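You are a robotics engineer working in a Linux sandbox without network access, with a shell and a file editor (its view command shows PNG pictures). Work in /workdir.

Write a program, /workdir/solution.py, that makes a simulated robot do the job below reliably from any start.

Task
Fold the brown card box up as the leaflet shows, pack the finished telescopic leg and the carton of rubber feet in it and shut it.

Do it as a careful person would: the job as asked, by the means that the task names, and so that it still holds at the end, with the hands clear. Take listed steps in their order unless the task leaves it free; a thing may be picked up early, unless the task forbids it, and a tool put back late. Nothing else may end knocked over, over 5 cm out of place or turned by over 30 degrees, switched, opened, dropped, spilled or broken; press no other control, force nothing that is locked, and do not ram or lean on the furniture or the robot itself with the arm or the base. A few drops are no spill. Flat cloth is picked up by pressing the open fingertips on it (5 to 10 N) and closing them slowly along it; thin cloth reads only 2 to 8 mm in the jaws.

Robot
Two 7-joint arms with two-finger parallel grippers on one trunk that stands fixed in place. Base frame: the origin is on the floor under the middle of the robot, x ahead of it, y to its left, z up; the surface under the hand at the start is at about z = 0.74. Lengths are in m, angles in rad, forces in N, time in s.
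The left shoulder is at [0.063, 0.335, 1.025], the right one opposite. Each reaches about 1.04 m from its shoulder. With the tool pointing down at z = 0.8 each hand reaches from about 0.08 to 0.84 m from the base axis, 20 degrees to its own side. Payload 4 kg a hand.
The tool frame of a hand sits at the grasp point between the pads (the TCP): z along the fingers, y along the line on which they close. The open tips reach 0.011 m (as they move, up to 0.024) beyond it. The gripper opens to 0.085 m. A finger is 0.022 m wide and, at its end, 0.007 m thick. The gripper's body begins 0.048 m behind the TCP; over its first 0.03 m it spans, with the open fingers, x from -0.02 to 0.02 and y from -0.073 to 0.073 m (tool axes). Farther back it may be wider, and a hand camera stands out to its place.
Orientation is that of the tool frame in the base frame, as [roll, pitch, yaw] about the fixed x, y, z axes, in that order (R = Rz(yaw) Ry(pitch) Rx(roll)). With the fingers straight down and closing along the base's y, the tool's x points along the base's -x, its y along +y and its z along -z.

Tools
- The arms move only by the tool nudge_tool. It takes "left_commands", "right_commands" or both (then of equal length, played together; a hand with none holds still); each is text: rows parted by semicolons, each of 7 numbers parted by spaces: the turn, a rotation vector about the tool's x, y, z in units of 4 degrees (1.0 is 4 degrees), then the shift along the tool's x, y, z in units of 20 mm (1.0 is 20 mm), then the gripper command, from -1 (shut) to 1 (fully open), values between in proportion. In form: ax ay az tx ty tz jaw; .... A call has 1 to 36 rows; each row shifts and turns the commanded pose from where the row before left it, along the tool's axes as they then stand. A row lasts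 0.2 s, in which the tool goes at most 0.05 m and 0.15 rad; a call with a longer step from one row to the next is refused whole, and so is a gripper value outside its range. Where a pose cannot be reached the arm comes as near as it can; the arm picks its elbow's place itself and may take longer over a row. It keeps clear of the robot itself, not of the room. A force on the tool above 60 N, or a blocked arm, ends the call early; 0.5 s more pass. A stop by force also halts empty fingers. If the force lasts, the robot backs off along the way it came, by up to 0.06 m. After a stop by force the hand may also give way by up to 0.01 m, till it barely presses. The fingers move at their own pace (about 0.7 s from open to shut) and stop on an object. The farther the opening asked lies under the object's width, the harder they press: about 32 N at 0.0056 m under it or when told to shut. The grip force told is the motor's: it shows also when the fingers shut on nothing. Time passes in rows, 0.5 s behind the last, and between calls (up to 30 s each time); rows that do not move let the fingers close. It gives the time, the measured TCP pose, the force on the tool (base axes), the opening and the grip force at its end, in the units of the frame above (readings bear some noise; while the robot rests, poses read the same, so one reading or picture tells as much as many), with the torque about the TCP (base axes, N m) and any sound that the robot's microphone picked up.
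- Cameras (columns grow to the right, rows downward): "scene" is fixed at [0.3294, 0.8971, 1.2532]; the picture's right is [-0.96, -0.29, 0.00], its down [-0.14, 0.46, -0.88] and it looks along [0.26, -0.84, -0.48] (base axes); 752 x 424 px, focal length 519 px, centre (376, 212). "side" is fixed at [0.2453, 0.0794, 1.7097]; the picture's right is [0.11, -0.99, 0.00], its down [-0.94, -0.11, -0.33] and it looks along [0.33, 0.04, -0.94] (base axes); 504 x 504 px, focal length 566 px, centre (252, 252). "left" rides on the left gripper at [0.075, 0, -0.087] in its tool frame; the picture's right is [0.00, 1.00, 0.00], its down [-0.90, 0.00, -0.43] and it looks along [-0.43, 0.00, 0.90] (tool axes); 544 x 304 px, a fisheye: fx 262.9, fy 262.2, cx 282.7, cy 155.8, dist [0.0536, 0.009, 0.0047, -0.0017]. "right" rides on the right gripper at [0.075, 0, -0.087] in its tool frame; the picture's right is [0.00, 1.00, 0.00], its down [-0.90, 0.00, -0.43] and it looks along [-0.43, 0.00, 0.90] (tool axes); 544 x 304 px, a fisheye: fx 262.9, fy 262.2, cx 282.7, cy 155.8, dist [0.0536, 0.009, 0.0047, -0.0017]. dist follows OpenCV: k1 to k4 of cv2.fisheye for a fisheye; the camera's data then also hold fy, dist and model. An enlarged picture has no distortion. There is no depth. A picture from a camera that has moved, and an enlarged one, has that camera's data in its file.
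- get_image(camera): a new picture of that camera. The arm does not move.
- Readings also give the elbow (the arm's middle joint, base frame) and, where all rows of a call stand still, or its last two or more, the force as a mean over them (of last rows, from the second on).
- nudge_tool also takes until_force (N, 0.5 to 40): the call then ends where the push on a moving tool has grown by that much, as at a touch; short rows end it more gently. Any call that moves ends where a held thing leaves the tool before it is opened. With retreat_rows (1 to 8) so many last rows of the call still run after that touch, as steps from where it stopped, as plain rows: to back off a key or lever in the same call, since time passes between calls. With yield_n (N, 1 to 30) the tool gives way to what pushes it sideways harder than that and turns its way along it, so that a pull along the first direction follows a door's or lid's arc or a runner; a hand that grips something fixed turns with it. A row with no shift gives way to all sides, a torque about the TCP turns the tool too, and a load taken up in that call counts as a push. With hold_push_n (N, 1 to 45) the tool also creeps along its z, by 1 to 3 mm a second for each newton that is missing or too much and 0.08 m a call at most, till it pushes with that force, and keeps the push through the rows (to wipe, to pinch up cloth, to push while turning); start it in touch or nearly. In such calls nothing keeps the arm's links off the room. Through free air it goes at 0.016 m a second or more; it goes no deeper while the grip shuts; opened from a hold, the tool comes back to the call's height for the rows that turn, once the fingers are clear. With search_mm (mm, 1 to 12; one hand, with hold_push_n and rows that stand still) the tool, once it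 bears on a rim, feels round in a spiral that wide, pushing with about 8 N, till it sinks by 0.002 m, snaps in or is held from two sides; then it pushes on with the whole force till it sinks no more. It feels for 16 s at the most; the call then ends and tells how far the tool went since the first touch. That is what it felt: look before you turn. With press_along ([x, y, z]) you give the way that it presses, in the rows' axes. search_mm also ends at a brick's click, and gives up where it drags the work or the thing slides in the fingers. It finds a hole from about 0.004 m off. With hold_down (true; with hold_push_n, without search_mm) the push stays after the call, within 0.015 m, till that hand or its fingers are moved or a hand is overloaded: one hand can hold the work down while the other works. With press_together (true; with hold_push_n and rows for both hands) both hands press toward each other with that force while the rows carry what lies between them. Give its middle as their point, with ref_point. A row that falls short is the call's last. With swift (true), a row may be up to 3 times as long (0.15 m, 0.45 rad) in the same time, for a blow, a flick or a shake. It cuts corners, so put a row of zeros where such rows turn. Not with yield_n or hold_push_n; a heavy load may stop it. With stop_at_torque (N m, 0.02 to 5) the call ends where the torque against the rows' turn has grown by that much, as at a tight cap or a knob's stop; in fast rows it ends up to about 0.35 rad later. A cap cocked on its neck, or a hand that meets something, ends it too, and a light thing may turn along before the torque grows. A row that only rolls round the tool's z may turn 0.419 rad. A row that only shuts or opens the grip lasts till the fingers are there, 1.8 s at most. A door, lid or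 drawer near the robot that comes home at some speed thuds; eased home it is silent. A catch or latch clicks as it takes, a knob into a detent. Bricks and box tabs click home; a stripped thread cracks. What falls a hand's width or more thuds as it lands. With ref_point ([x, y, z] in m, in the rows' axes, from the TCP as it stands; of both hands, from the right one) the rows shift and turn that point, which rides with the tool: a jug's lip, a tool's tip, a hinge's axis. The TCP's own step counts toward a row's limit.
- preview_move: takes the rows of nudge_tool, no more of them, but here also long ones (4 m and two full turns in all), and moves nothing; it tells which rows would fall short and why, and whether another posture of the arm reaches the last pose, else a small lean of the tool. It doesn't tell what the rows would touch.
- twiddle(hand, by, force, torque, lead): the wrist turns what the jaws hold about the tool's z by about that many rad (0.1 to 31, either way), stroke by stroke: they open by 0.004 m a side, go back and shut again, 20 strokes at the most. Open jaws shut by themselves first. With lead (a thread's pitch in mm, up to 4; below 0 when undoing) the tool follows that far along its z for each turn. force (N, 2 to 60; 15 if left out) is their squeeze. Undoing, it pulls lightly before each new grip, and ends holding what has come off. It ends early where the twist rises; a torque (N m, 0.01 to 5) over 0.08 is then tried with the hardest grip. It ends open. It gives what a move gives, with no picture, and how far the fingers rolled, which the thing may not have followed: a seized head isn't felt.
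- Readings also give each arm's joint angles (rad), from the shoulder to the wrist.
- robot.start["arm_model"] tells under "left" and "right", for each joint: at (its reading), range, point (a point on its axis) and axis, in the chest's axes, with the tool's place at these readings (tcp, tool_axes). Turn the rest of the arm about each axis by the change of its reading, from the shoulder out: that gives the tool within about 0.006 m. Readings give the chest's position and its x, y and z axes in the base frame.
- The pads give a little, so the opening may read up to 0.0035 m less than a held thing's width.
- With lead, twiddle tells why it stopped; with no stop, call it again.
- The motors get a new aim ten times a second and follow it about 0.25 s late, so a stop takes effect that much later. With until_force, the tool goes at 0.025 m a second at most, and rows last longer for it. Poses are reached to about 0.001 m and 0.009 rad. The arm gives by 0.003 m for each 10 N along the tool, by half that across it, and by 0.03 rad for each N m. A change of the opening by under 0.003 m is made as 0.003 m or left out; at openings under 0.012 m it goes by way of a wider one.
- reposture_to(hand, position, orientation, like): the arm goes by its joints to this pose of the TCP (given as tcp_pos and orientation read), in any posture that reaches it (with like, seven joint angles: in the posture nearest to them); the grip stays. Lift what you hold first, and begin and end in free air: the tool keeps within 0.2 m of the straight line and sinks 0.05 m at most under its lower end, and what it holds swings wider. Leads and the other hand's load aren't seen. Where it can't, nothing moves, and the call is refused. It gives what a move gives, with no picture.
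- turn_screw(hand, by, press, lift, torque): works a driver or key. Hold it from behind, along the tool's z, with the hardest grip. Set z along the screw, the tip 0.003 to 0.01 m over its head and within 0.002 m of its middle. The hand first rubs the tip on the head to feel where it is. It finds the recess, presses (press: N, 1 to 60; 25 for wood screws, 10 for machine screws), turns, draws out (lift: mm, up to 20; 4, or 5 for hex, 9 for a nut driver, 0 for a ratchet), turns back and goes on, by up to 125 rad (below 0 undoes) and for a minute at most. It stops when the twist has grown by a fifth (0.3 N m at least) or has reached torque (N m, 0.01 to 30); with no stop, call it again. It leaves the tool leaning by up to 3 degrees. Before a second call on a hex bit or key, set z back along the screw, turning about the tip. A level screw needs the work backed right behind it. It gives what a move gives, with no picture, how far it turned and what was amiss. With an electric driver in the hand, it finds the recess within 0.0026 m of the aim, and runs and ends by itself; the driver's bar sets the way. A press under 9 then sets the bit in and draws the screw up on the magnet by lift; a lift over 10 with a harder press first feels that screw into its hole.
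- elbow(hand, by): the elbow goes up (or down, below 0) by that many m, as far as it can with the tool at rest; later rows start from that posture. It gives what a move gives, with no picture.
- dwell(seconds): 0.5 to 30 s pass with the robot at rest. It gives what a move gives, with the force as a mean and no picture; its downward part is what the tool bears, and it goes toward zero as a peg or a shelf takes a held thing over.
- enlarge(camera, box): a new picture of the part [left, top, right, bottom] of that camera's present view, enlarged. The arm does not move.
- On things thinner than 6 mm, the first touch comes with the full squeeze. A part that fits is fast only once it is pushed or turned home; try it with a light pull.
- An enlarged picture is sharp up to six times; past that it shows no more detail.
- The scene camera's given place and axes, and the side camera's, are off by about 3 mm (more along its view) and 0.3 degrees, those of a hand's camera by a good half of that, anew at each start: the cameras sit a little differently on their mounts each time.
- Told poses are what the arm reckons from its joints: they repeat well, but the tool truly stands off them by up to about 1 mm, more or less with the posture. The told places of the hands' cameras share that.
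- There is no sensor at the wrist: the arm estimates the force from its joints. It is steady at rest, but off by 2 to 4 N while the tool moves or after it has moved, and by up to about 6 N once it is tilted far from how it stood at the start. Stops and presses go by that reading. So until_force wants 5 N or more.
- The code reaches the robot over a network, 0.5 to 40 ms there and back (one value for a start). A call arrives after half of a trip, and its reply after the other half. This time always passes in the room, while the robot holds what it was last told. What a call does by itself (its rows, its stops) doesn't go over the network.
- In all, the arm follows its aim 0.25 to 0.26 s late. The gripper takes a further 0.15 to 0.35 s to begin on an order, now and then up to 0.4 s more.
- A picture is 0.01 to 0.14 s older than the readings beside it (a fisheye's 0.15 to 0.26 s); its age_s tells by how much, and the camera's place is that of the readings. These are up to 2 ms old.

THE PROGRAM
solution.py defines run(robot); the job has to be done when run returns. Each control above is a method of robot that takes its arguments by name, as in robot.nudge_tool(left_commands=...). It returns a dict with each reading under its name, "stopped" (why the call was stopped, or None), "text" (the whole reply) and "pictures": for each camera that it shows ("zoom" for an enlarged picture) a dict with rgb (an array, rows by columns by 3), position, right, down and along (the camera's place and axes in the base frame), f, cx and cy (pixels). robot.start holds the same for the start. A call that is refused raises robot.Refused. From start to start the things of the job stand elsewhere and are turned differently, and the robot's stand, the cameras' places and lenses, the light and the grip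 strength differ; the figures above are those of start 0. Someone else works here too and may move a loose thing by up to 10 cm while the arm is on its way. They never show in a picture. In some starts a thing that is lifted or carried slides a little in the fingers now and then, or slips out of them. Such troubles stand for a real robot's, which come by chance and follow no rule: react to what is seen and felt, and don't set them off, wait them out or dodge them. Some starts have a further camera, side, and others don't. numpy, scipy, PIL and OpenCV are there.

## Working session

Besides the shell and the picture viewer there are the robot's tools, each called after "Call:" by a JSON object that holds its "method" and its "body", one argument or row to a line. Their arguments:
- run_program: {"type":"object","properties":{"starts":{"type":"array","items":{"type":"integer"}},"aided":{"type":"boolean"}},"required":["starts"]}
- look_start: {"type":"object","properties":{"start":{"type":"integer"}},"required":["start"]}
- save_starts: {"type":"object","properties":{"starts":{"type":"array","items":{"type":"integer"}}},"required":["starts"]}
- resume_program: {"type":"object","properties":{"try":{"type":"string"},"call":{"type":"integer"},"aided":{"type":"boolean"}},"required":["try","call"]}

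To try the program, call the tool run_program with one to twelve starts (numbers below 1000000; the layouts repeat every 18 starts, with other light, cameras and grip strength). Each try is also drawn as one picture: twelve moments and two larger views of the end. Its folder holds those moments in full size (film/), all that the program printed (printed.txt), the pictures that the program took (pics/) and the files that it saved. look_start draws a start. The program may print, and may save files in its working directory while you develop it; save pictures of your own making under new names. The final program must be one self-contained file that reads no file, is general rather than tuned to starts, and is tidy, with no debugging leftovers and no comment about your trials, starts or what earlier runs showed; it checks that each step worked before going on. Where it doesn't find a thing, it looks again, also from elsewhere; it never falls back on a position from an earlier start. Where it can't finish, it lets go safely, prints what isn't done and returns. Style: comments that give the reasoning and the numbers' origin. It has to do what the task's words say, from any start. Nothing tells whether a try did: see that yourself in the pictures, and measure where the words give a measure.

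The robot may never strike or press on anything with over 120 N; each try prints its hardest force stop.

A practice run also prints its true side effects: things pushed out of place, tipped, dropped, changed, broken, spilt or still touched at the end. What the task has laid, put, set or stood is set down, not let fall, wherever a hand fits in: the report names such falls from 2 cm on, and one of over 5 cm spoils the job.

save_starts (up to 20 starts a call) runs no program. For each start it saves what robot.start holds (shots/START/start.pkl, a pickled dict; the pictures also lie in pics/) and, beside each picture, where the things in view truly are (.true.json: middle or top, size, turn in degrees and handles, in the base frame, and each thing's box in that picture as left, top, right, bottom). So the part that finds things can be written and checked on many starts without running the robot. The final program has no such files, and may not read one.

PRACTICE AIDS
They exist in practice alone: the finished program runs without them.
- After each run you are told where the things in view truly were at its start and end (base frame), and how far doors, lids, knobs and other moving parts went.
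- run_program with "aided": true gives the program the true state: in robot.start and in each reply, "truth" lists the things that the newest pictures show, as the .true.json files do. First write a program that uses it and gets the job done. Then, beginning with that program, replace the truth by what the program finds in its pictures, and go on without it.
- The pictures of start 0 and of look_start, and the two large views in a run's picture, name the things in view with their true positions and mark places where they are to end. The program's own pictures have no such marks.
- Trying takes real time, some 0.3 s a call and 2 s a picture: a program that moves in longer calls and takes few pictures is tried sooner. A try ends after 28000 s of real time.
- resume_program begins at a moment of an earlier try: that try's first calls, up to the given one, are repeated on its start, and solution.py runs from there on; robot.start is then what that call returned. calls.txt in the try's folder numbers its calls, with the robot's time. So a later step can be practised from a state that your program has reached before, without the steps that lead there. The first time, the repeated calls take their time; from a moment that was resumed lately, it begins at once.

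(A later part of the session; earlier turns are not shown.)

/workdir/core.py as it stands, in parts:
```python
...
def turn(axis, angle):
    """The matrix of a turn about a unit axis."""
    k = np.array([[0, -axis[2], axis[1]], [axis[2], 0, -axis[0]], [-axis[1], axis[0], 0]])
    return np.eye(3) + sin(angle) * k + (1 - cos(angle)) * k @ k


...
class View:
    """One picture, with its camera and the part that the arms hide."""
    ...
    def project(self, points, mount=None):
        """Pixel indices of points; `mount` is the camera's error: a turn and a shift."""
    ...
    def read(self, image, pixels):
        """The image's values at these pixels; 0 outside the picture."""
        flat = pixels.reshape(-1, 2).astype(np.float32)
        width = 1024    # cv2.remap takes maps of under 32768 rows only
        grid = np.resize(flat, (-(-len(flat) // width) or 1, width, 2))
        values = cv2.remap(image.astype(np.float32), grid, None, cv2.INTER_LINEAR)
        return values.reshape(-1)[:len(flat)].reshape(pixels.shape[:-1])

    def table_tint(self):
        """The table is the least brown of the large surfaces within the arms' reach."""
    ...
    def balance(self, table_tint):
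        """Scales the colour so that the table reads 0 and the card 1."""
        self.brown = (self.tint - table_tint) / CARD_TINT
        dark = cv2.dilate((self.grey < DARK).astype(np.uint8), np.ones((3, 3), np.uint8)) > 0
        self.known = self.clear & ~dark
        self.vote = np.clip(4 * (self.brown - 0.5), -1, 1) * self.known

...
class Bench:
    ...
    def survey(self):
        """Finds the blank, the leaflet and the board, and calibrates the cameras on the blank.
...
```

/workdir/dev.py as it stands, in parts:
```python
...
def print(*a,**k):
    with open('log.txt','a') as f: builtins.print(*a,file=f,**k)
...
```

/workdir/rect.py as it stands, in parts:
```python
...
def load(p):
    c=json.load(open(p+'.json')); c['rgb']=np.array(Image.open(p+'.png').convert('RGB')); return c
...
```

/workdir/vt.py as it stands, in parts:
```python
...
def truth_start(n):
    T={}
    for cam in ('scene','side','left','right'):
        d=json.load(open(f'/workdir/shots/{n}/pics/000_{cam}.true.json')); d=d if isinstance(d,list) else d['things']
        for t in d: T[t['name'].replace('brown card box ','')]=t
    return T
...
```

View /workdir/v1.png

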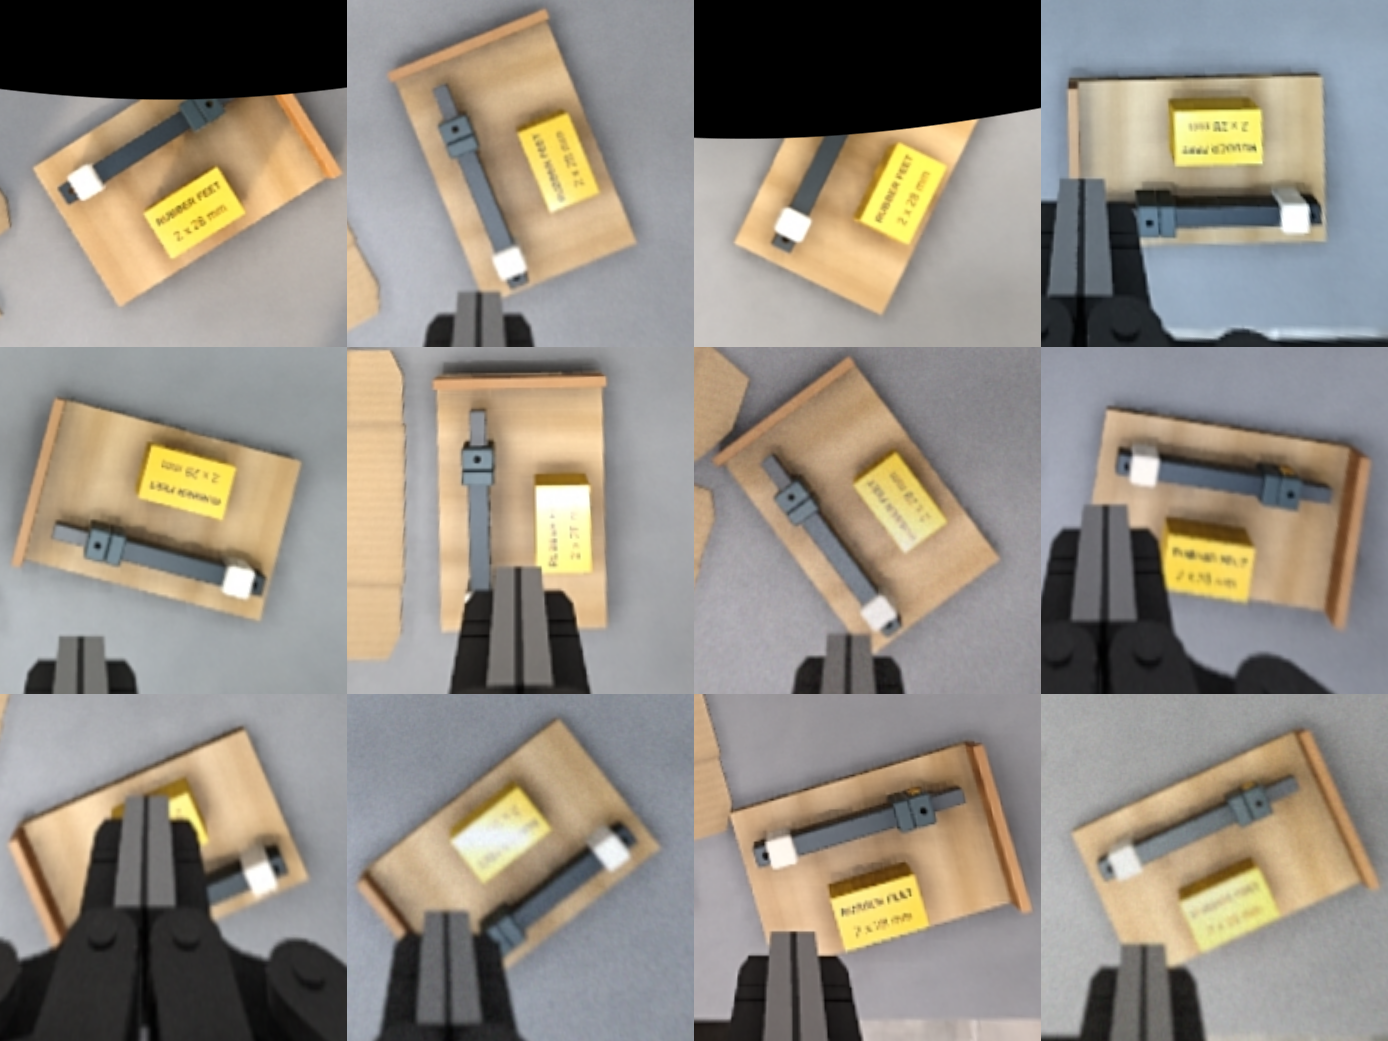

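```bash
cd /workdir && python3 - <<'E'
from vt import *
for n in [0,1,2,3,4,5,6,7,9,10,11,12]:
    L,t0,t1=pickle.load(open(f'runs/041_start{n}/survey.pkl','rb'))
    T=truth_start(n); leg=T['finished telescopic leg']; ca=T['carton of rubber feet']
    for k in (4,7):
        name,pic,sp=L[k]; v=View(name,pic,np.zeros(6),sp); tt=v.table_tint(); v.balance(tt)
        R,G,B=np.moveaxis(v.rgb,2,0); f=(2*G-R-B)/(R+G+B+10)
        plain=(v.vote<-.9); f0=np.median(f[plain]); g0=np.median(v.grey[plain])
        def S(t,a,b,z):
            P=np.array([(x,y,0) for x in a for y in b])@turn(Z,t['yaw']).T+[t['centre'][0]*1000,t['centre'][1]*1000,z]; q=v.project(P); ok=v.read(v.clear,q)>.9
            if ok.sum()<5: return '      -       '
            return '%4.0f %4.1f %4.2f'%(100*(np.median(v.read(f,q)[ok])-f0),np.median(v.read(v.brown,q)[ok]),np.median(v.read(v.grey,q)[ok])/g0)
        print('%2d'%n,'%3.0f %3.0f'%(100*f0,g0),'| top',S(ca,np.arange(-28,29,4),np.arange(-16,17,4),772),'| wood',S(ca,np.arange(45,70,4),np.arange(-16,17,4),749),'| tube',S(leg,np.arange(-25,26,4),(-3,0,3),768))
E
```

```text
 0  -0 162 | top   23  2.7 1.10 | wood    2  1.2 0.92 | tube    1 -0.5 0.37
 0  -0 177 | top   22  2.3 1.08 | wood    2  1.1 0.94 | tube    1 -0.6 0.38
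 1  -1 180 | top   24  2.5 1.04 | wood    3  1.0 1.12 | tube    1 -0.4 0.55
 1  -1 161 | top   15  2.0 1.18 | wood    3  1.1 1.09 | tube    0 -0.3 0.80
 2   0 166 | top       -        | wood       -        | tube    2 -0.4 0.39
 2   0 189 | top   21  1.8 1.07 | wood    3  1.0 1.07 | tube    1 -0.4 0.42
 3  -0 164 | top   19  2.0 1.28 | wood    3  0.9 1.30 | tube   -0 -0.3 0.83
 3  -0 164 | top   17  1.9 1.26 | wood    3  0.9 1.24 | tube    0 -0.4 0.57
 4   1 163 | top   23  3.0 1.08 | wood    3  1.1 1.09 | tube    1 -0.4 0.58
 4   1 163 | top   18  2.1 1.18 | wood    2  1.0 1.10 | tube    0 -0.3 0.73
 5  -0 180 | top   13  1.1 1.22 | wood    3  1.0 1.15 | tube    0 -0.3 0.72
 5  -0 166 | top    6  0.5 1.43 | wood    2  0.9 1.25 | tube    0 -0.3 0.85
 6  -1 152 | top   21  2.5 1.11 | wood    3  1.0 1.13 | tube    1 -0.3 0.66
 6  -1 147 | top   12  1.4 1.26 | wood    2  1.0 1.13 | tube    0 -0.2 0.87
 7  -2 153 | top    7  0.7 1.51 | wood       -        | tube    0 -0.4 0.66
 7  -2 151 | top   17  2.2 1.21 | wood    3  1.1 1.07 | tube    1 -0.4 0.61
 9  -0 136 | top    1  0.2 1.70 | wood    2  0.9 1.38 | tube    1 -0.0 0.82
 9  -0 157 | top       -        | wood    2  1.0 1.26 | tube       -       
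10  -1 159 | top   19  2.4 1.09 | wood    3  0.9 1.18 | tube    0 -0.3 0.70
10  -1 151 | top    6  0.6 1.47 | wood    2  0.9 1.24 | tube    0 -0.3 0.62
11  -1 190 | top   11  0.9 1.19 | wood       -        | tube    1 -0.4 0.55
11  -1 153 | top   16  1.7 1.27 | wood    2  1.0 1.14 | tube    1 -0.3 0.69
12   0 178 | top   14  1.3 1.19 | wood       -        | tube    1 -0.3 0.52
12   0 164 | top   11  0.9 1.24 | wood    2  1.0 1.09 | tube    1 -0.2 0.74
```

```bash
cd /workdir; ls; wc -l src/*.py dbg.py; cat build.sh last.sh; cat src/p1_model.py
```

```text
__pycache__
build.sh
core.py
core_053.py
dbg.py
dev.py
last.sh
m_scene0.png
m_scene1.png
m_side0.png
m_side1.png
mos.py
pics
rect.py
runs
shots
solution.py
src
start0
steps.py
steps_039.py
top.py
v1.png
v2.png
vt.py
  192 src/p1_model.py
  313 src/p2_vision.py
  200 src/p3_motion.py
  610 src/p4_job.py
  112 dbg.py
 1427 total
#!/bin/bash
cd /workdir; cat src/p*.py > core.py
#!/bin/bash
d=$(ls -d /workdir/runs/* | tail -1); echo $d; cat $d/log.txt | grep -v 'joints allow' | cut -c1-${1:-220}
"""Fold the card box as the leaflet shows, pack the leg and the carton, and shut the lid.

Lengths are in mm and angles in degrees; metres and radians appear only where the robot is
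called. The box frame has its origin on the table under the middle of the box's floor, u toward
the lid, v to the left and z up.

Card springs back: a crease that is held for 5 s keeps about 0.635 * (its angle - 9.5 degrees).
So a panel that has to stand upright by itself is bent to about 145 degrees.
"""
import copy

import cv2
import numpy as np
from scipy.spatial.transform import Rotation

X, Y, Z = np.eye(3)
HANDS = ('left', 'right')
SIGN = {'left': 1, 'right': -1}
OTHER = {'left': 'right', 'right': 'left'}
TABLE = 740.0         # height of the table's top


class Failed(Exception):
    """A step did not work and could not be put right."""


class Disturbed(Exception):
    """Something is not where it was expected; the step has to be begun again."""


class Slipped(Disturbed):
    """The robot reports that a held thing has left the fingers."""


def cos(angle):
    return np.cos(np.radians(angle))


def sin(angle):
    return np.sin(np.radians(angle))


def wrap(angle):
    return (angle + 180.0) % 360.0 - 180.0


def vec(*parts):
    return np.array(parts, float)


def unit(vector):
    return vector / np.linalg.norm(vector, axis=-1, keepdims=True).clip(1e-9)


def turn(axis, angle):
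    """The matrix of a turn about a unit axis."""
    k = np.array([[0, -axis[2], axis[1]], [axis[2], 0, -axis[0]], [-axis[1], axis[0], 0]])
    return np.eye(3) + sin(angle) * k + (1 - cos(angle)) * k @ k


def slope(angle):
    """The direction in the u-z plane that rises by this angle from +u."""
    return vec(cos(angle), 0, sin(angle))


# --------------------------------------------------------------------------------------------
# The box as a tree of hinged panels. The sizes are measured on the flat blank, from above.
# --------------------------------------------------------------------------------------------

CARD = 3.0            # thickness; the creases turn about the card's middle plane
FLOOR_U = 66.5        # front and back creases
FLOOR_V = 96.5        # side creases
EAR_U = 63.5          # creases of the ears
WALL = 53.2           # front and back wall, crease to crease
SIDE = 53.5           # side wall, crease to edge
TOP = 6.3             # the strip between the front wall and the inner wall
LID = 122.8           # lid, crease to crease
WING_V = 91.5         # creases of the lid's wings
TONGUE = 46.0         # wings and flap, crease to edge
BACK_CREASE = vec(FLOOR_U, 0, CARD / 2)


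def _panels():
    """name -> (parent, a point of its crease, direction away from the crease, outline)."""
    def mirrored(*half):
        return [*half, *((u, -v) for u, v in reversed(half))]

    front, lid = -FLOOR_U - WALL, FLOOR_U + WALL
    inner, flap = front - TOP, lid + LID
    panels = {
        'floor': (None, (FLOOR_U, 0), -X, mirrored((FLOOR_U, FLOOR_V), (-FLOOR_U, FLOOR_V))),
        'front wall': ('floor', (-FLOOR_U, 0), -X, mirrored((-FLOOR_U, 98), (front, 98))),
        'wall top': ('front wall', (front, 0), -X, mirrored((front, 94), (inner, 94))),
        'inner wall': ('wall top', (inner, 0), -X, mirrored(
            (inner, 94), (-177.5, 91), (-177.5, 70), (-180.5, 69), (-180.5, 38), (-177.5, 37))),
        'back wall': (None, (FLOOR_U, 0), X, mirrored((FLOOR_U, 96), (lid, 96))),
        'lid': ('back wall', (lid, 0), X, mirrored((lid, 92), (flap, 92))),
        'flap': ('lid', (flap, 0), X, mirrored((flap, 87.5), (flap + TONGUE, 76))),
    }
    wing = [(126, WING_V), (128, 101), (134, 111), (145, 120), (160, 129.5), (176, 137.5),
            (219.5, 137.5), (236.5, WING_V)]
    side = [(EAR_U, FLOOR_V), (EAR_U, 150), (-EAR_U, 150), (-EAR_U, FLOOR_V)]
    ear = [(EAR_U, 99.5), (123.5, 99.5), (123.5, 138), (103, 148), (EAR_U, 148)]
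    for hand, s in SIGN.items():
        panels[f'{hand} wing'] = ('lid', (0, s * WING_V), s * Y, [(u, s * v) for u, v in wing])
        panels[f'{hand} side'] = ('floor', (0, s * FLOOR_V), s * Y, [(u, s * v) for u, v in side])
        for end, e in (('front', -1), ('back', 1)):
            panels[f'{hand} {end} ear'] = (f'{hand} side', (e * EAR_U, 0), e * X,
                                           [(e * u, s * v) for u, v in ear])
    return panels


PANELS = _panels()
NAMES = list(PANELS)


class Samples:
    """Points of the flat blank: along every panel's edges, and spread over its face."""

    def __init__(self, edge_step=7.0, face_step=24.0):
        rim, self.edges, self.outlines, face = [], [], [], []
        for index, (_, _, _, outline) in enumerate(PANELS.values()):
            corners, first = np.array(outline, float), len(rim)
            for a, b in zip(corners, np.roll(corners, -1, axis=0)):
                steps = max(2, round(np.linalg.norm(b - a) / edge_step))
                self.edges.append(slice(len(rim), len(rim) + steps + 1))
                rim += [(*(a + (b - a) * k / steps), index, 0 < k < steps)
                        for k in range(steps + 1)]
            self.outlines.append(slice(first, len(rim)))
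            low, high = corners.min(0), corners.max(0)
            face += [(u, v, index)
                     for u in np.arange(low[0] + 10, high[0] - 4, face_step)
                     for v in np.arange(low[1] + 10, high[1] - 4, face_step)
                     if cv2.pointPolygonTest(corners.astype(np.float32), (u, v), True) > 4]
        rim, face = np.array(rim), np.array(face)
        self.rim = np.stack([np.c_[rim[:, :2], np.full(len(rim), z)] for z in (0, CARD)])
        self.rim_panel = rim[:, 2].astype(int)
        self.between_corners = np.flatnonzero(rim[:, 3])
        self.face = np.c_[face[:, :2], np.full(len(face), CARD / 2)]
        self.face_panel = face[:, 2].astype(int)


SAMPLES = Samples()


class Box:
    """Where the box is and how far each crease is bent.

    The floor and the back wall both count from the table, about the crease between them, so
    the tray can be tipped while the lid lies flat.
    """

    def __init__(self):
        self.state = np.zeros(3 + len(NAMES))     # x, y, yaw and the creases

    def __getitem__(self, name):
        return self.state[3 + NAMES.index(name)]

    def __setitem__(self, name, angle):
        self.state[3 + NAMES.index(name)] = angle

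    def at(self, *pose):
        """The same box at another x, y and yaw."""
        other = copy.deepcopy(self)
        other.state[:3] = pose
        return other

    @property
    def yaw(self):
        return self.state[2]

    @property
    def origin(self):
        return vec(*self.state[:2], TABLE)

    @property
    def axes(self):
        return turn(Z, self.yaw)

    def place(self, points, panels):
        """Carries points of the flat blank along with their panels, into the base frame."""
        turns, shifts = np.zeros((len(NAMES), 3, 3)), np.zeros((len(NAMES), 3))
        for index, (parent, crease, away, _) in enumerate(PANELS.values()):
            up = NAMES.index(parent) if parent else None
            axes, origin = (turns[up], shifts[up]) if parent else (self.axes, self.origin)
            bend = turn((away[1], -away[0], 0), self.state[3 + index])
            pivot = vec(*crease, CARD / 2)
            turns[index], shifts[index] = axes @ bend, origin + axes @ (pivot - bend @ pivot)
        return np.einsum('nij,...nj->...ni', turns[panels], points) + shifts[panels]

    def rim(self):
        return self.place(SAMPLES.rim, SAMPLES.rim_panel)
```

```bash
cd /workdir; cat src/p2_vision.py
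```

```text
# --------------------------------------------------------------------------------------------
# Seeing. The card is told from the table by its colour, and the box's model is fitted to the
# outline in several pictures at once.
# --------------------------------------------------------------------------------------------

CARD_TINT = 0.21      # (R - B) / (R + B) of the card, less that of the table beside it
DARK = 55             # grey level under which colour is mostly noise (grippers, leg, print)
SHARP = 0.2           # step in the log of the light at an edge; plain card shows under 0.1
MOUNT_ERROR = {'left': (0.2, 2.0), 'right': (0.2, 2.0), 'scene': (0.35, 4.0), 'side': (0.35, 4.0)}
POSTURE_ERROR = (0.06, 0.4)     # what is left after calibration: degrees, mm


class View:
    """One picture, with its camera and the part that the arms hide."""

    def __init__(self, name, picture, mount, spheres):
        self.name, self.camera, self.mount = name, picture, mount
        self.position = 1000 * vec(*picture['position'])
        self.axes = np.array([picture['right'], picture['down'], picture['along']], float)
        self.rgb = cv2.GaussianBlur(np.asarray(picture['rgb'], np.float32), (0, 0), 0.7)
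        red, blue = self.rgb[..., 0], self.rgb[..., 2]
        self.tint = (red - blue) / (red + blue + 10)
        self.grey = self.rgb.mean(axis=2)
        hidden = np.zeros(self.grey.shape, np.uint8)
        for centre, radius in spheres:
            if (centre - self.position) @ self.axes[2] > radius / 2:
                size = picture['f'] * 1.1 * np.arcsin(min(1, radius / self.range(centre)))
                cv2.circle(hidden, tuple(int(q) for q in self.project(centre)), int(size), 1, -1)
        self.clear = hidden == 0
        self.brown = self.known = self.vote = None

    def range(self, points):
        return np.linalg.norm(points - self.position, axis=-1)

    def project(self, points, mount=None):
        """Pixel indices of points; `mount` is the camera's error: a turn and a shift."""
        mount, c = self.mount if mount is None else mount, self.camera
        p = (points - self.position) @ self.axes.T
        p = p + np.cross(np.radians(mount[:3]), p) + mount[3:]
        off = np.hypot(p[..., 0], p[..., 1]).clip(1e-9)
        if c.get('model') == 'fisheye':
            angle = np.arctan2(off, p[..., 2]).clip(0, 1.7)
            reach = angle * np.polyval([*c['dist'][::-1], 1], angle ** 2)
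        else:
            reach = np.tan(np.arctan2(off, p[..., 2]).clip(0, 1.4))
        return (p[..., :2] * (reach / off)[..., None] * (c['f'], c.get('fy') or c['f'])
                + (c['cx'] - 0.5, c['cy'] - 0.5))

    def read(self, image, pixels):
        """The image's values at these pixels; 0 outside the picture."""
        flat = pixels.reshape(-1, 2).astype(np.float32)
        width = 1024    # cv2.remap takes maps of under 32768 rows only
        grid = np.resize(flat, (-(-len(flat) // width) or 1, width, 2))
        values = cv2.remap(image.astype(np.float32), grid, None, cv2.INTER_LINEAR)
        return values.reshape(-1)[:len(flat)].reshape(pixels.shape[:-1])

    def table_tint(self):
        """The table is the least brown of the large surfaces within the arms' reach."""
        x, y = np.meshgrid(np.arange(300, 750, 8), np.arange(-400, 600, 8))
        pixels = self.project(np.stack([x, y, np.full(x.shape, TABLE)], axis=-1))
        tints = self.read(self.tint, pixels)[self.read(self.clear & (self.grey > 70), pixels) > 0.9]
        if len(tints) < 100:
            tints = self.tint[self.grey > 70]
        return float(np.median(tints[tints < np.percentile(tints, 10) + CARD_TINT / 2]))

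    def balance(self, table_tint):
        """Scales the colour so that the table reads 0 and the card 1."""
        self.brown = (self.tint - table_tint) / CARD_TINT
        dark = cv2.dilate((self.grey < DARK).astype(np.uint8), np.ones((3, 3), np.uint8)) > 0
        self.known = self.clear & ~dark
        self.vote = np.clip(4 * (self.brown - 0.5), -1, 1) * self.known

    def silhouette(self, pixels):
        """Draws the box from the pixels of its rim: both faces and the cut edges between."""
        mask = np.zeros(self.grey.shape, np.uint8)
        under, over = np.round(pixels * 8).astype(np.int32)
        shapes = [face[outline] for outline in SAMPLES.outlines for face in (under, over)]
        shapes += [np.vstack([under[edge], over[edge][::-1]]) for edge in SAMPLES.edges]
        for shape in shapes:
            cv2.fillPoly(mask, [shape], 1, shift=3)
        return mask

    def outline(self, rim):
        """Those rim points that lie on the box's outline: face, index and outward normal."""
        pixels = self.project(rim)
        mask = self.silhouette(pixels)
        index = SAMPLES.between_corners
        along = unit((pixels[:, index + 1] - pixels[:, index - 1]).mean(axis=0))
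        normal = np.concatenate([along[:, ::-1] * (1, -1), along[:, ::-1] * (-1, 1)])
        index = np.tile(index, 2)
        face = (((pixels[1, index] - pixels[0, index]) * normal).sum(axis=1) > 0).astype(int)
        here = pixels[face, index]
        keep = np.ones(len(index), bool)
        for step in (2.0, 4.0):
            keep &= self.read(mask, here + step * normal) < 0.5
        for step in (-2.0, 0.0, 3.0):
            keep &= self.read(self.known, here + step * normal) > 0.9
        return face[keep], index[keep], normal[keep]

    def find_edges(self, pixels, normals, reach):
        """How far along each normal the nearest step from card to table lies; nan for none."""
        steps = reach[:, None] * np.linspace(-1, 1, 41)
        line = pixels[:, None] + steps[..., None] * normals[:, None]
        brown = self.read(self.brown, line) - 0.5
        good = (brown[:, :-1] > 0) & (brown[:, 1:] <= 0)
        good &= self.read(self.vote, line - 2.0 * normals[:, None])[:, :-1] > 0.3
        good &= self.read(self.vote, line + 2.0 * normals[:, None])[:, 1:] < -0.3
        share = brown[:, :-1] / np.where(good, brown[:, :-1] - brown[:, 1:], 1)
        places = np.where(good, steps[:, :-1] + share * np.diff(steps), np.inf)
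        nearest = places[np.arange(len(places)), np.abs(places).argmin(axis=1)]
        return np.where(np.isfinite(nearest), nearest, np.nan)


def fit(box, views, loose=(), reaches=(14, 8, 5, 3, 3), calibrate=False):
    """Moves the box's model onto its outline in the views (Gauss-Newton with priors).

    The creases named in `loose` may change freely, the others by a few degrees. Returns, for
    each rim point on the outline, its panel and whether an edge was found within 2 mm of it.
    """
    cameras = sorted({view.name for view in views})
    size = len(box.state)
    start = np.concatenate([box.state] + [next(v.mount for v in views if v.name == name)
                                          for name in cameras])
    spread = [50, 50, 20] + [12 if name in loose else 0.5 if abs(box[name]) < 1 else 2
                             for name in NAMES]
    for name in cameras:
        spread += list(np.repeat(MOUNT_ERROR[name] if calibrate else POSTURE_ERROR, 3))
    prior = 1 / np.square(spread)
    guess, tiny = start.copy(), 0.05
    for reach in reaches:
        rim, nudged = box.rim(), []
        for k in range(size):
            box.state[k] += tiny
            nudged.append(box.rim())
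            box.state[k] -= tiny
        nudged = np.array(nudged)
        normal_matrix, pull, panels, hits = np.diag(prior), prior * (start - guess), [], []
        for view in views:
            at = size + 6 * cameras.index(view.name)
            mount = guess[at:at + 6]
            seen = copy.copy(view)
            seen.mount = mount
            face, index, normals = seen.outline(rim)
            if len(index) == 0:
                continue
            points = rim[face, index]
            pixels, scale = seen.project(points), view.camera['f'] / view.range(points)
            miss = view.find_edges(pixels, normals, np.maximum(reach * scale, 3.0))
            slopes = np.zeros((len(index), len(guess)))
            slopes[:, :size] = ((seen.project(nudged[:, face, index]) - pixels) * normals).sum(2).T
            for k in range(6):
                moved = view.project(points, mount + tiny * np.eye(6)[k])
                slopes[:, at + k] = ((moved - pixels) * normals).sum(axis=1)
            slopes /= tiny
            # Neighbouring points share their errors, so each counts as 1 px and 1 mm of noise.
            noise = np.hypot(1.0, scale)
            found, miss = np.isfinite(miss), np.nan_to_num(miss)
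            weight = found / (noise ** 2 + (miss * 3 / reach * 1.5) ** 2)
            normal_matrix += slopes.T @ (slopes * weight[:, None])
            pull += slopes.T @ (weight * miss)
            panels.append(SAMPLES.rim_panel[index])
            hits.append(found & (np.abs(miss) < np.maximum(2 * scale, 1.5)))
        guess += np.linalg.solve(normal_matrix, pull)
        box.state[:] = guess[:size]
    if calibrate:
        for view in views:
            at = size + 6 * cameras.index(view.name)
            view.mount[:] = guess[at:at + 6]
    return np.concatenate(panels or [[]]), np.concatenate(hits or [[]])


def sound(hits, share=0.6):
    """Whether a fit found its edges: a wrong pose finds under half of them."""
    return len(hits) >= 40 and hits.mean() >= share


def agreement(box, views):
    """Card seen inside the model's outline less table seen there, as an area in mm^2."""
    rim = box.rim()
    return sum(float(view.vote[view.silhouette(view.project(rim)) > 0].sum())
               * (view.range(box.origin) / view.camera['f']) ** 2 for view in views)


def search(box, views, centre, span, yaws):
    """The box's best pose on a grid round `centre`, refined from the likeliest few."""
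    flat = box.at(0, 0, 0)
    points = flat.place(SAMPLES.face, SAMPLES.face_panel)
    steps = np.arange(-span, span + 1, 16)
    shifts = np.array([(centre[0] + dx, centre[1] + dy, 0) for dx in steps for dy in steps])
    poses = []
    for yaw in yaws:
        placed = shifts[:, None] + points @ turn(Z, yaw).T
        score = sum(view.read(view.vote, view.project(placed)).sum(axis=1) for view in views)
        poses.append((score.max(), *shifts[score.argmax(), :2], yaw))
    tried = []
    for _, *pose in sorted(poses, reverse=True):
        if len(tried) < 4 and all(abs(wrap(pose[2] - other.yaw)) > 25 for _, other in tried):
            other = box.at(*pose)
            _, hits = fit(other, views, reaches=(25, 20, 14, 8, 4))
            tried.append((hits.sum() - 0.5 * len(hits), other))
    return max(tried, key=lambda result: result[0])[1]


def pick(box, views, options):
    """Sets the creases to the option that fits best; the present angles win a near tie."""
    def score(option):
        for name, angle in option.items():
            box[name] = angle
        return agreement(box, views)

    expected = {name: box[name] for option in options for name in option}
    scores = [score(expected) + 400] + [score({**expected, **option}) for option in options]
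    score({**expected, **[expected, *options][int(np.argmax(scores))]})


def gauge(box, views, crease, panel, angles):
    """For each angle of a crease, how sharply the upper edge of a panel shows there.

    That edge mostly lies against card, so it is no part of the outline. But the two faces of a
    fold are lit differently and the flutes are dark, which gives a step in the log of the light.
    """
    box = copy.deepcopy(box)
    index = SAMPLES.between_corners
    index = index[SAMPLES.rim_panel[index] == NAMES.index(panel)]
    heights = box.rim()[:, index, 2].mean(axis=0) - TABLE
    index = index[heights > 0.9 * heights.max()]
    contrasts = []
    for angle in angles:
        box[crease] = angle
        rim, steps = box.rim().mean(axis=0), []
        for view in views:
            pixels = view.project(rim)
            normal = unit(pixels[index + 1] - pixels[index - 1])[:, ::-1] * (1, -1)
            reach = 1.5 + CARD / 2 * view.camera['f'] / view.range(rim[index])
            line = pixels[index] + np.linspace(-1, 1, 7)[:, None, None] * reach[:, None] * normal
            light = np.log([view.read(view.rgb[..., k], line) + 10 for k in (0, 2)])
            seen = view.read(view.clear, line).min(axis=0) > 0.9
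            steps.append(np.ptp(light, axis=1).max(axis=0)[seen])
        contrasts.append(max((np.median(s) for s in steps if len(s) >= len(index) / 3), default=0))
    return np.array(contrasts)


def table_grid(xs, ys):
    return np.stack([*np.meshgrid(xs, ys, indexing='ij'), np.full((len(xs), len(ys)), TABLE)], -1)


def leaflet_foot(views):
    """The leaflet's foot as a line x = a + b * y, given as (b, a); None if it is not seen.

    The foot is a straight step from grey to white that lies in the table's plane, so all views
    agree on it. Paper is a third brighter than the table, or more.
    """
    xs, ys, lag = np.arange(560, 1000, 2.0), np.arange(60, 361, 10.0), 4
    steps, seen = np.zeros((2, len(xs), len(ys)))
    for view in views:
        pixels = view.project(table_grid(xs, ys))
        light = np.log(view.read(view.rgb[..., 0], pixels) + 1)
        plain = view.read(view.vote, pixels) < -0.3
        both = np.roll(plain, -lag, axis=0) & np.roll(plain, lag, axis=0)
        both[:lag] = both[-lag:] = False
        steps += both * np.clip((np.roll(light, -lag, 0) - np.roll(light, lag, 0)) / 0.3, -1, 1)
        seen += both
    lines = []
    for skew in np.tan(np.radians(np.arange(-24, 25, 2))):
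        rows = np.arange(len(xs))[:, None] + np.round(skew * (ys - ys.mean()) / 2).astype(int)
        inside, columns = (rows >= 0) & (rows < len(xs)), np.arange(len(ys))
        total, count = ((sums[rows.clip(0, len(xs) - 1), columns] * inside).sum(axis=1)
                        for sums in (steps, seen))
        lines += [(score, skew, x - skew * ys.mean())
                  for score, x in zip(total / np.maximum(count, 30), xs)]
    lines = np.array(lines)
    best = lines[:, 0].max()
    return lines[lines[:, 0] > 0.95 * best, 1:].mean(axis=0) if best > 0.4 else None


def board_side(box, views):
    """The greatest y of the board: wood to the right of the blank where no view sees table."""
    xs, ys = np.arange(150, 750, 3.0), np.arange(-400, box.origin[1], 3.0)
    wood, bare = np.zeros((2, len(xs), len(ys)), bool)
    for view in views:
        pixels = view.project(table_grid(xs, ys))
        blank = cv2.dilate(view.silhouette(view.project(box.rim())), np.ones((7, 7), np.uint8))
        wood |= view.read((view.vote > 0.5) & (blank == 0), pixels) > 0.5
        bare |= view.read((view.vote < -0.5) & (view.grey < 235), pixels) > 0.9
    patches = cv2.morphologyEx((wood & ~bare).astype(np.uint8), cv2.MORPH_OPEN, np.ones((4, 4)))
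    _, _, stats, _ = cv2.connectedComponentsWithStats(patches)
    # Anything of 30 x 30 mm or more counts; the leg may cut the board's patch in two.
    ends = [ys[left + width - 1] for left, _, width, _, area in stats[1:] if area > 100]
    return float(max(ends)) if ends else None


class Eyes:
    """Takes pictures, and keeps each camera's mounting error and colour cast."""

    def __init__(self, robot, arms):
        self.robot, self.arms = robot, arms
        self.fixed = [name for name in ('scene', 'side') if name in robot.start['pictures']]
        self.mounts = {name: np.zeros(6) for name in MOUNT_ERROR}
        self.tints = {}

    def view(self, name, picture):
        view = View(name, picture, self.mounts[name], self.arms.spheres(name))
        if name not in self.tints:
            self.tints[name] = view.table_tint()
        view.balance(self.tints[name])
        return view

    def look(self, *names):
        self.arms.settle()
        return [self.view(name, self.robot.get_image(camera=name)['pictures'][name])
                for name in names]
```

```bash
cd /workdir; cat src/p3_motion.py
```

```text
# --------------------------------------------------------------------------------------------
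# Moving. A pose is that of the point midway between the fingertips, which is what touches.
# --------------------------------------------------------------------------------------------

OPEN = 85.0           # the gripper's full opening
PAD = 11.0            # half the width of a finger
ROW = 0.2             # seconds
MAX_ROWS = 36


def tip_reach(gap):
    """How far the tips stand beyond the TCP: the fingers swing on an arc as they open."""
    return np.interp(gap, [0, 20, 40, 60, 85], [24, 23.8, 22, 18.6, 11])


def hand_axes(camera, lean=0.0, toward=None):
    """Fingers down, the camera on the side `camera`, the wrist leaning `toward` (or that way)."""
    toward = camera if toward is None else toward
    return turn(np.cross(Z, toward), lean) @ np.stack([camera, np.cross(camera, Z), -Z], axis=1)


class Pose:
    def __init__(self, tip, axes, gap=0.0):
        self.tip, self.axes, self.gap = np.array(tip, float), axes, gap

    @property
    def tcp(self):
        return self.tip - self.axes[:, 2] * tip_reach(self.gap)

    def shifted(self, by):
        return Pose(self.tip + by, self.axes, self.gap)

    def at_height(self, height):
        return Pose((*self.tip[:2], TABLE + height), self.axes, self.gap)

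    def opened(self, gap):
        """Another opening, with the TCP where it is."""
        return Pose(self.tcp + self.axes[:, 2] * tip_reach(gap), self.axes, gap)


class Arms:
    """Turns poses into rows. Rows are relative, so the commanded poses are tracked here."""

    def __init__(self, robot):
        self.robot, self.now = robot, robot.start
        self.aim = {hand: self.measured(hand) for hand in HANDS}
        self.pressing = set()     # hands that keep up a push (hold_down)
        self.heard = ''

    def measured(self, hand):
        axes = Rotation.from_euler('xyz', self.now[f'{hand}_orientation']).as_matrix()
        gap = float(np.clip(self.width(hand), 0, OPEN))
        return Pose(1000 * vec(*self.now[f'{hand}_tcp_pos']) + axes[:, 2] * tip_reach(gap),
                    axes, gap)

    def width(self, hand):
        return 1000 * self.now[f'{hand}_gripper_width']

    def force(self, hand):
        return vec(*self.now[f'{hand}_contact_force'])

    def height(self, hand):
        return self.measured(hand).tip[2] - TABLE

    def sync(self, *hands):
        """Takes the measured poses as the commanded ones; the asked openings stay."""
        for hand in hands:
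            self.aim[hand] = self.measured(hand).opened(self.aim[hand].gap)

    def take(self, reply):
        self.now = reply
        self.heard += ''.join(line for line in reply['text'].split('\n') if 'heard' in line)

    def wait(self, seconds):
        self.take(self.robot.dwell(seconds=seconds))

    def settle(self):
        """A hand camera's picture is up to 0.26 s older than the pose that comes with it."""
        self.wait(0.5)

    def _rows(self, ways, speed, spin, still):
        """Rows for the hands, in step with each other, and the pose after each row."""
        last = {hand: self.aim[hand] for hand in ways}
        rows = {hand: [] for hand in ways}
        for targets in zip(*ways.values()):
            goals = dict(zip(ways, targets))
            turns = {hand: Rotation.from_matrix(last[hand].axes.T @ goal.axes).as_rotvec()
                     for hand, goal in goals.items()}
            count = max(max(np.linalg.norm(goal.tcp - last[hand].tcp) / speed,
                            np.degrees(np.linalg.norm(turns[hand])) / spin)
                        for hand, goal in goals.items())
            count = max(1, int(np.ceil(count / ROW - 1e-6)))
            for hand, goal in goals.items():
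                begin, shift = last[hand], (goal.tcp - last[hand].tcp) / count
                axes = begin.axes
                for k in range(1, count + 1):
                    # The rows' units: 4 degrees, 20 mm, and -1 to 1 from shut to open.
                    numbers = [*np.degrees(turns[hand]) / count / 4, *axes.T @ shift / 20,
                               2 * goal.gap / OPEN - 1]
                    axes = begin.axes @ Rotation.from_rotvec(turns[hand] * k / count).as_matrix()
                    tip = begin.tcp + k * shift + axes[:, 2] * tip_reach(goal.gap)
                    rows[hand].append((numbers, Pose(tip, axes, goal.gap)))
                last[hand] = goal
        for hand, goal in last.items():
            rows[hand] += [([0] * 6 + [2 * goal.gap / OPEN - 1], goal)] * still
        return rows

    def move_both(self, ways, speed=150.0, spin=35.0, still=0, **options):
        """Moves hands through lists of poses, at mm/s and degrees/s. True if force stopped it."""
        rows = self._rows(ways, speed, spin, still)
        self.pressing -= set(ways)
        for first in range(0, len(next(iter(rows.values()))), MAX_ROWS):
            commands = {}
            for hand in ways:
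                part = rows[hand][first:first + MAX_ROWS]
                commands[f'{hand}_commands'] = '; '.join(
                    ' '.join(f'{number:.4f}' for number in numbers) for numbers, _ in part)
                self.aim[hand] = part[-1][1]
            self.take(self.robot.nudge_tool(**commands, **options))
            stopped, short = self.now['stopped'], 'out of reach' in self.now['text']
            if stopped or short or 'hold_push_n' in options:
                self.sync(*HANDS)     # the robot, too, starts afresh from where the hands are
            if stopped and 'until_force' in options and 'changed' in stopped:
                return True
            if stopped and 'left the tool' in stopped:
                raise Slipped(stopped)
            if stopped or short:
                raise Disturbed(stopped or 'a pose is out of reach')
        return False

    def move(self, hand, *way, **options):
        return self.move_both({hand: way}, **options)

    def shift(self, hand, by, **options):
        return self.move(hand, self.aim[hand].shifted(by), **options)

    def set_gap(self, hand, gap):
        """The fingers take up to 0.75 s to start and 0.7 s to travel."""
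        self.move(hand, self.aim[hand].opened(gap), still=5)

    def feel(self, hand, by, force=6.0, speed=12.0):
        """Creeps along `by` until it touches; says whether it did."""
        return self.shift(hand, by, until_force=force, speed=speed)

    def press(self, hand, force):
        """Keeps pushing straight down until this hand is moved again."""
        self.move(hand, self.aim[hand], still=4, hold_push_n=force, hold_down=True,
                  press_along=[float(part) for part in self.aim[hand].axes.T @ -Z])
        self.pressing.add(hand)

    def rise(self, hand, height):
        """Straight up. A pressing hand's aim lies 0.6 mm/N under it, so it is read anew."""
        if hand in self.pressing:
            self.shift(hand, 32 * Z, speed=80)
            self.sync(hand)
        if self.aim[hand].tip[2] < TABLE + height - 1:
            self.move(hand, self.aim[hand].at_height(height))

    def reposture(self, hand, pose):
        """Goes to the pose with the elbow up, right over the line from shoulder to wrist.

        Joint 1 then points at the hand and joint 7 counts the camera's side from that line,
        which keeps it away from its stops.
        """
        shoulder, sense = self.shoulder(hand), np.sign(self.model(hand)['axis'][0][2])
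        bearing = np.arctan2(*(pose.tcp - shoulder)[1::-1])
        roll = np.radians(wrap(np.degrees(np.arctan2(*pose.axes[1::-1, 0]) - bearing)))
        self.take(self.robot.reposture_to(
            hand=hand, position=[float(part) for part in pose.tcp / 1000],
            orientation=[float(a) for a in Rotation.from_matrix(pose.axes).as_euler('xyz')],
            like=[float(sense * bearing), 0.5, 0.0, 1.5, 0.0, 1.2, float(sense * roll)]))
        self.sync(hand)

    def model(self, hand):
        return self.robot.start['arm_model'][hand]

    def shoulder(self, hand):
        return 1000 * (vec(*self.now['chest position'])
                       + vec(*self.model(hand)['point'][1]) @ np.array(self.now['chest axes']))

    def spheres(self, camera):
        """Balls that cover the arms and hands, to blank them out of a camera's pictures."""
        balls = []
        for hand in HANDS:
            pose = self.measured(hand)
            across, along, down = pose.axes.T
            for side in (-1, 1):
                finger = pose.tip + side * (pose.gap / 2 + 4) * along
                balls += [(finger - back * down, 13) for back in (6, 18, 30, 42)]
            if hand == camera:
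                continue
            wrist, elbow = pose.tcp - 310 * down, 1000 * vec(*self.now[f'{hand}_elbow'])
            balls += [(pose.tcp - 60 * down + side * 35 * along, 35) for side in (-1, 1)]
            balls += [(pose.tcp - 87 * down + 75 * across, 28)]
            for a, b in ((pose.tcp - 110 * down, wrist), (wrist, elbow),
                         (elbow, self.shoulder(hand))):
                balls += [(a + (b - a) * share, 62) for share in np.linspace(0, 1, 9)]
        return balls
```

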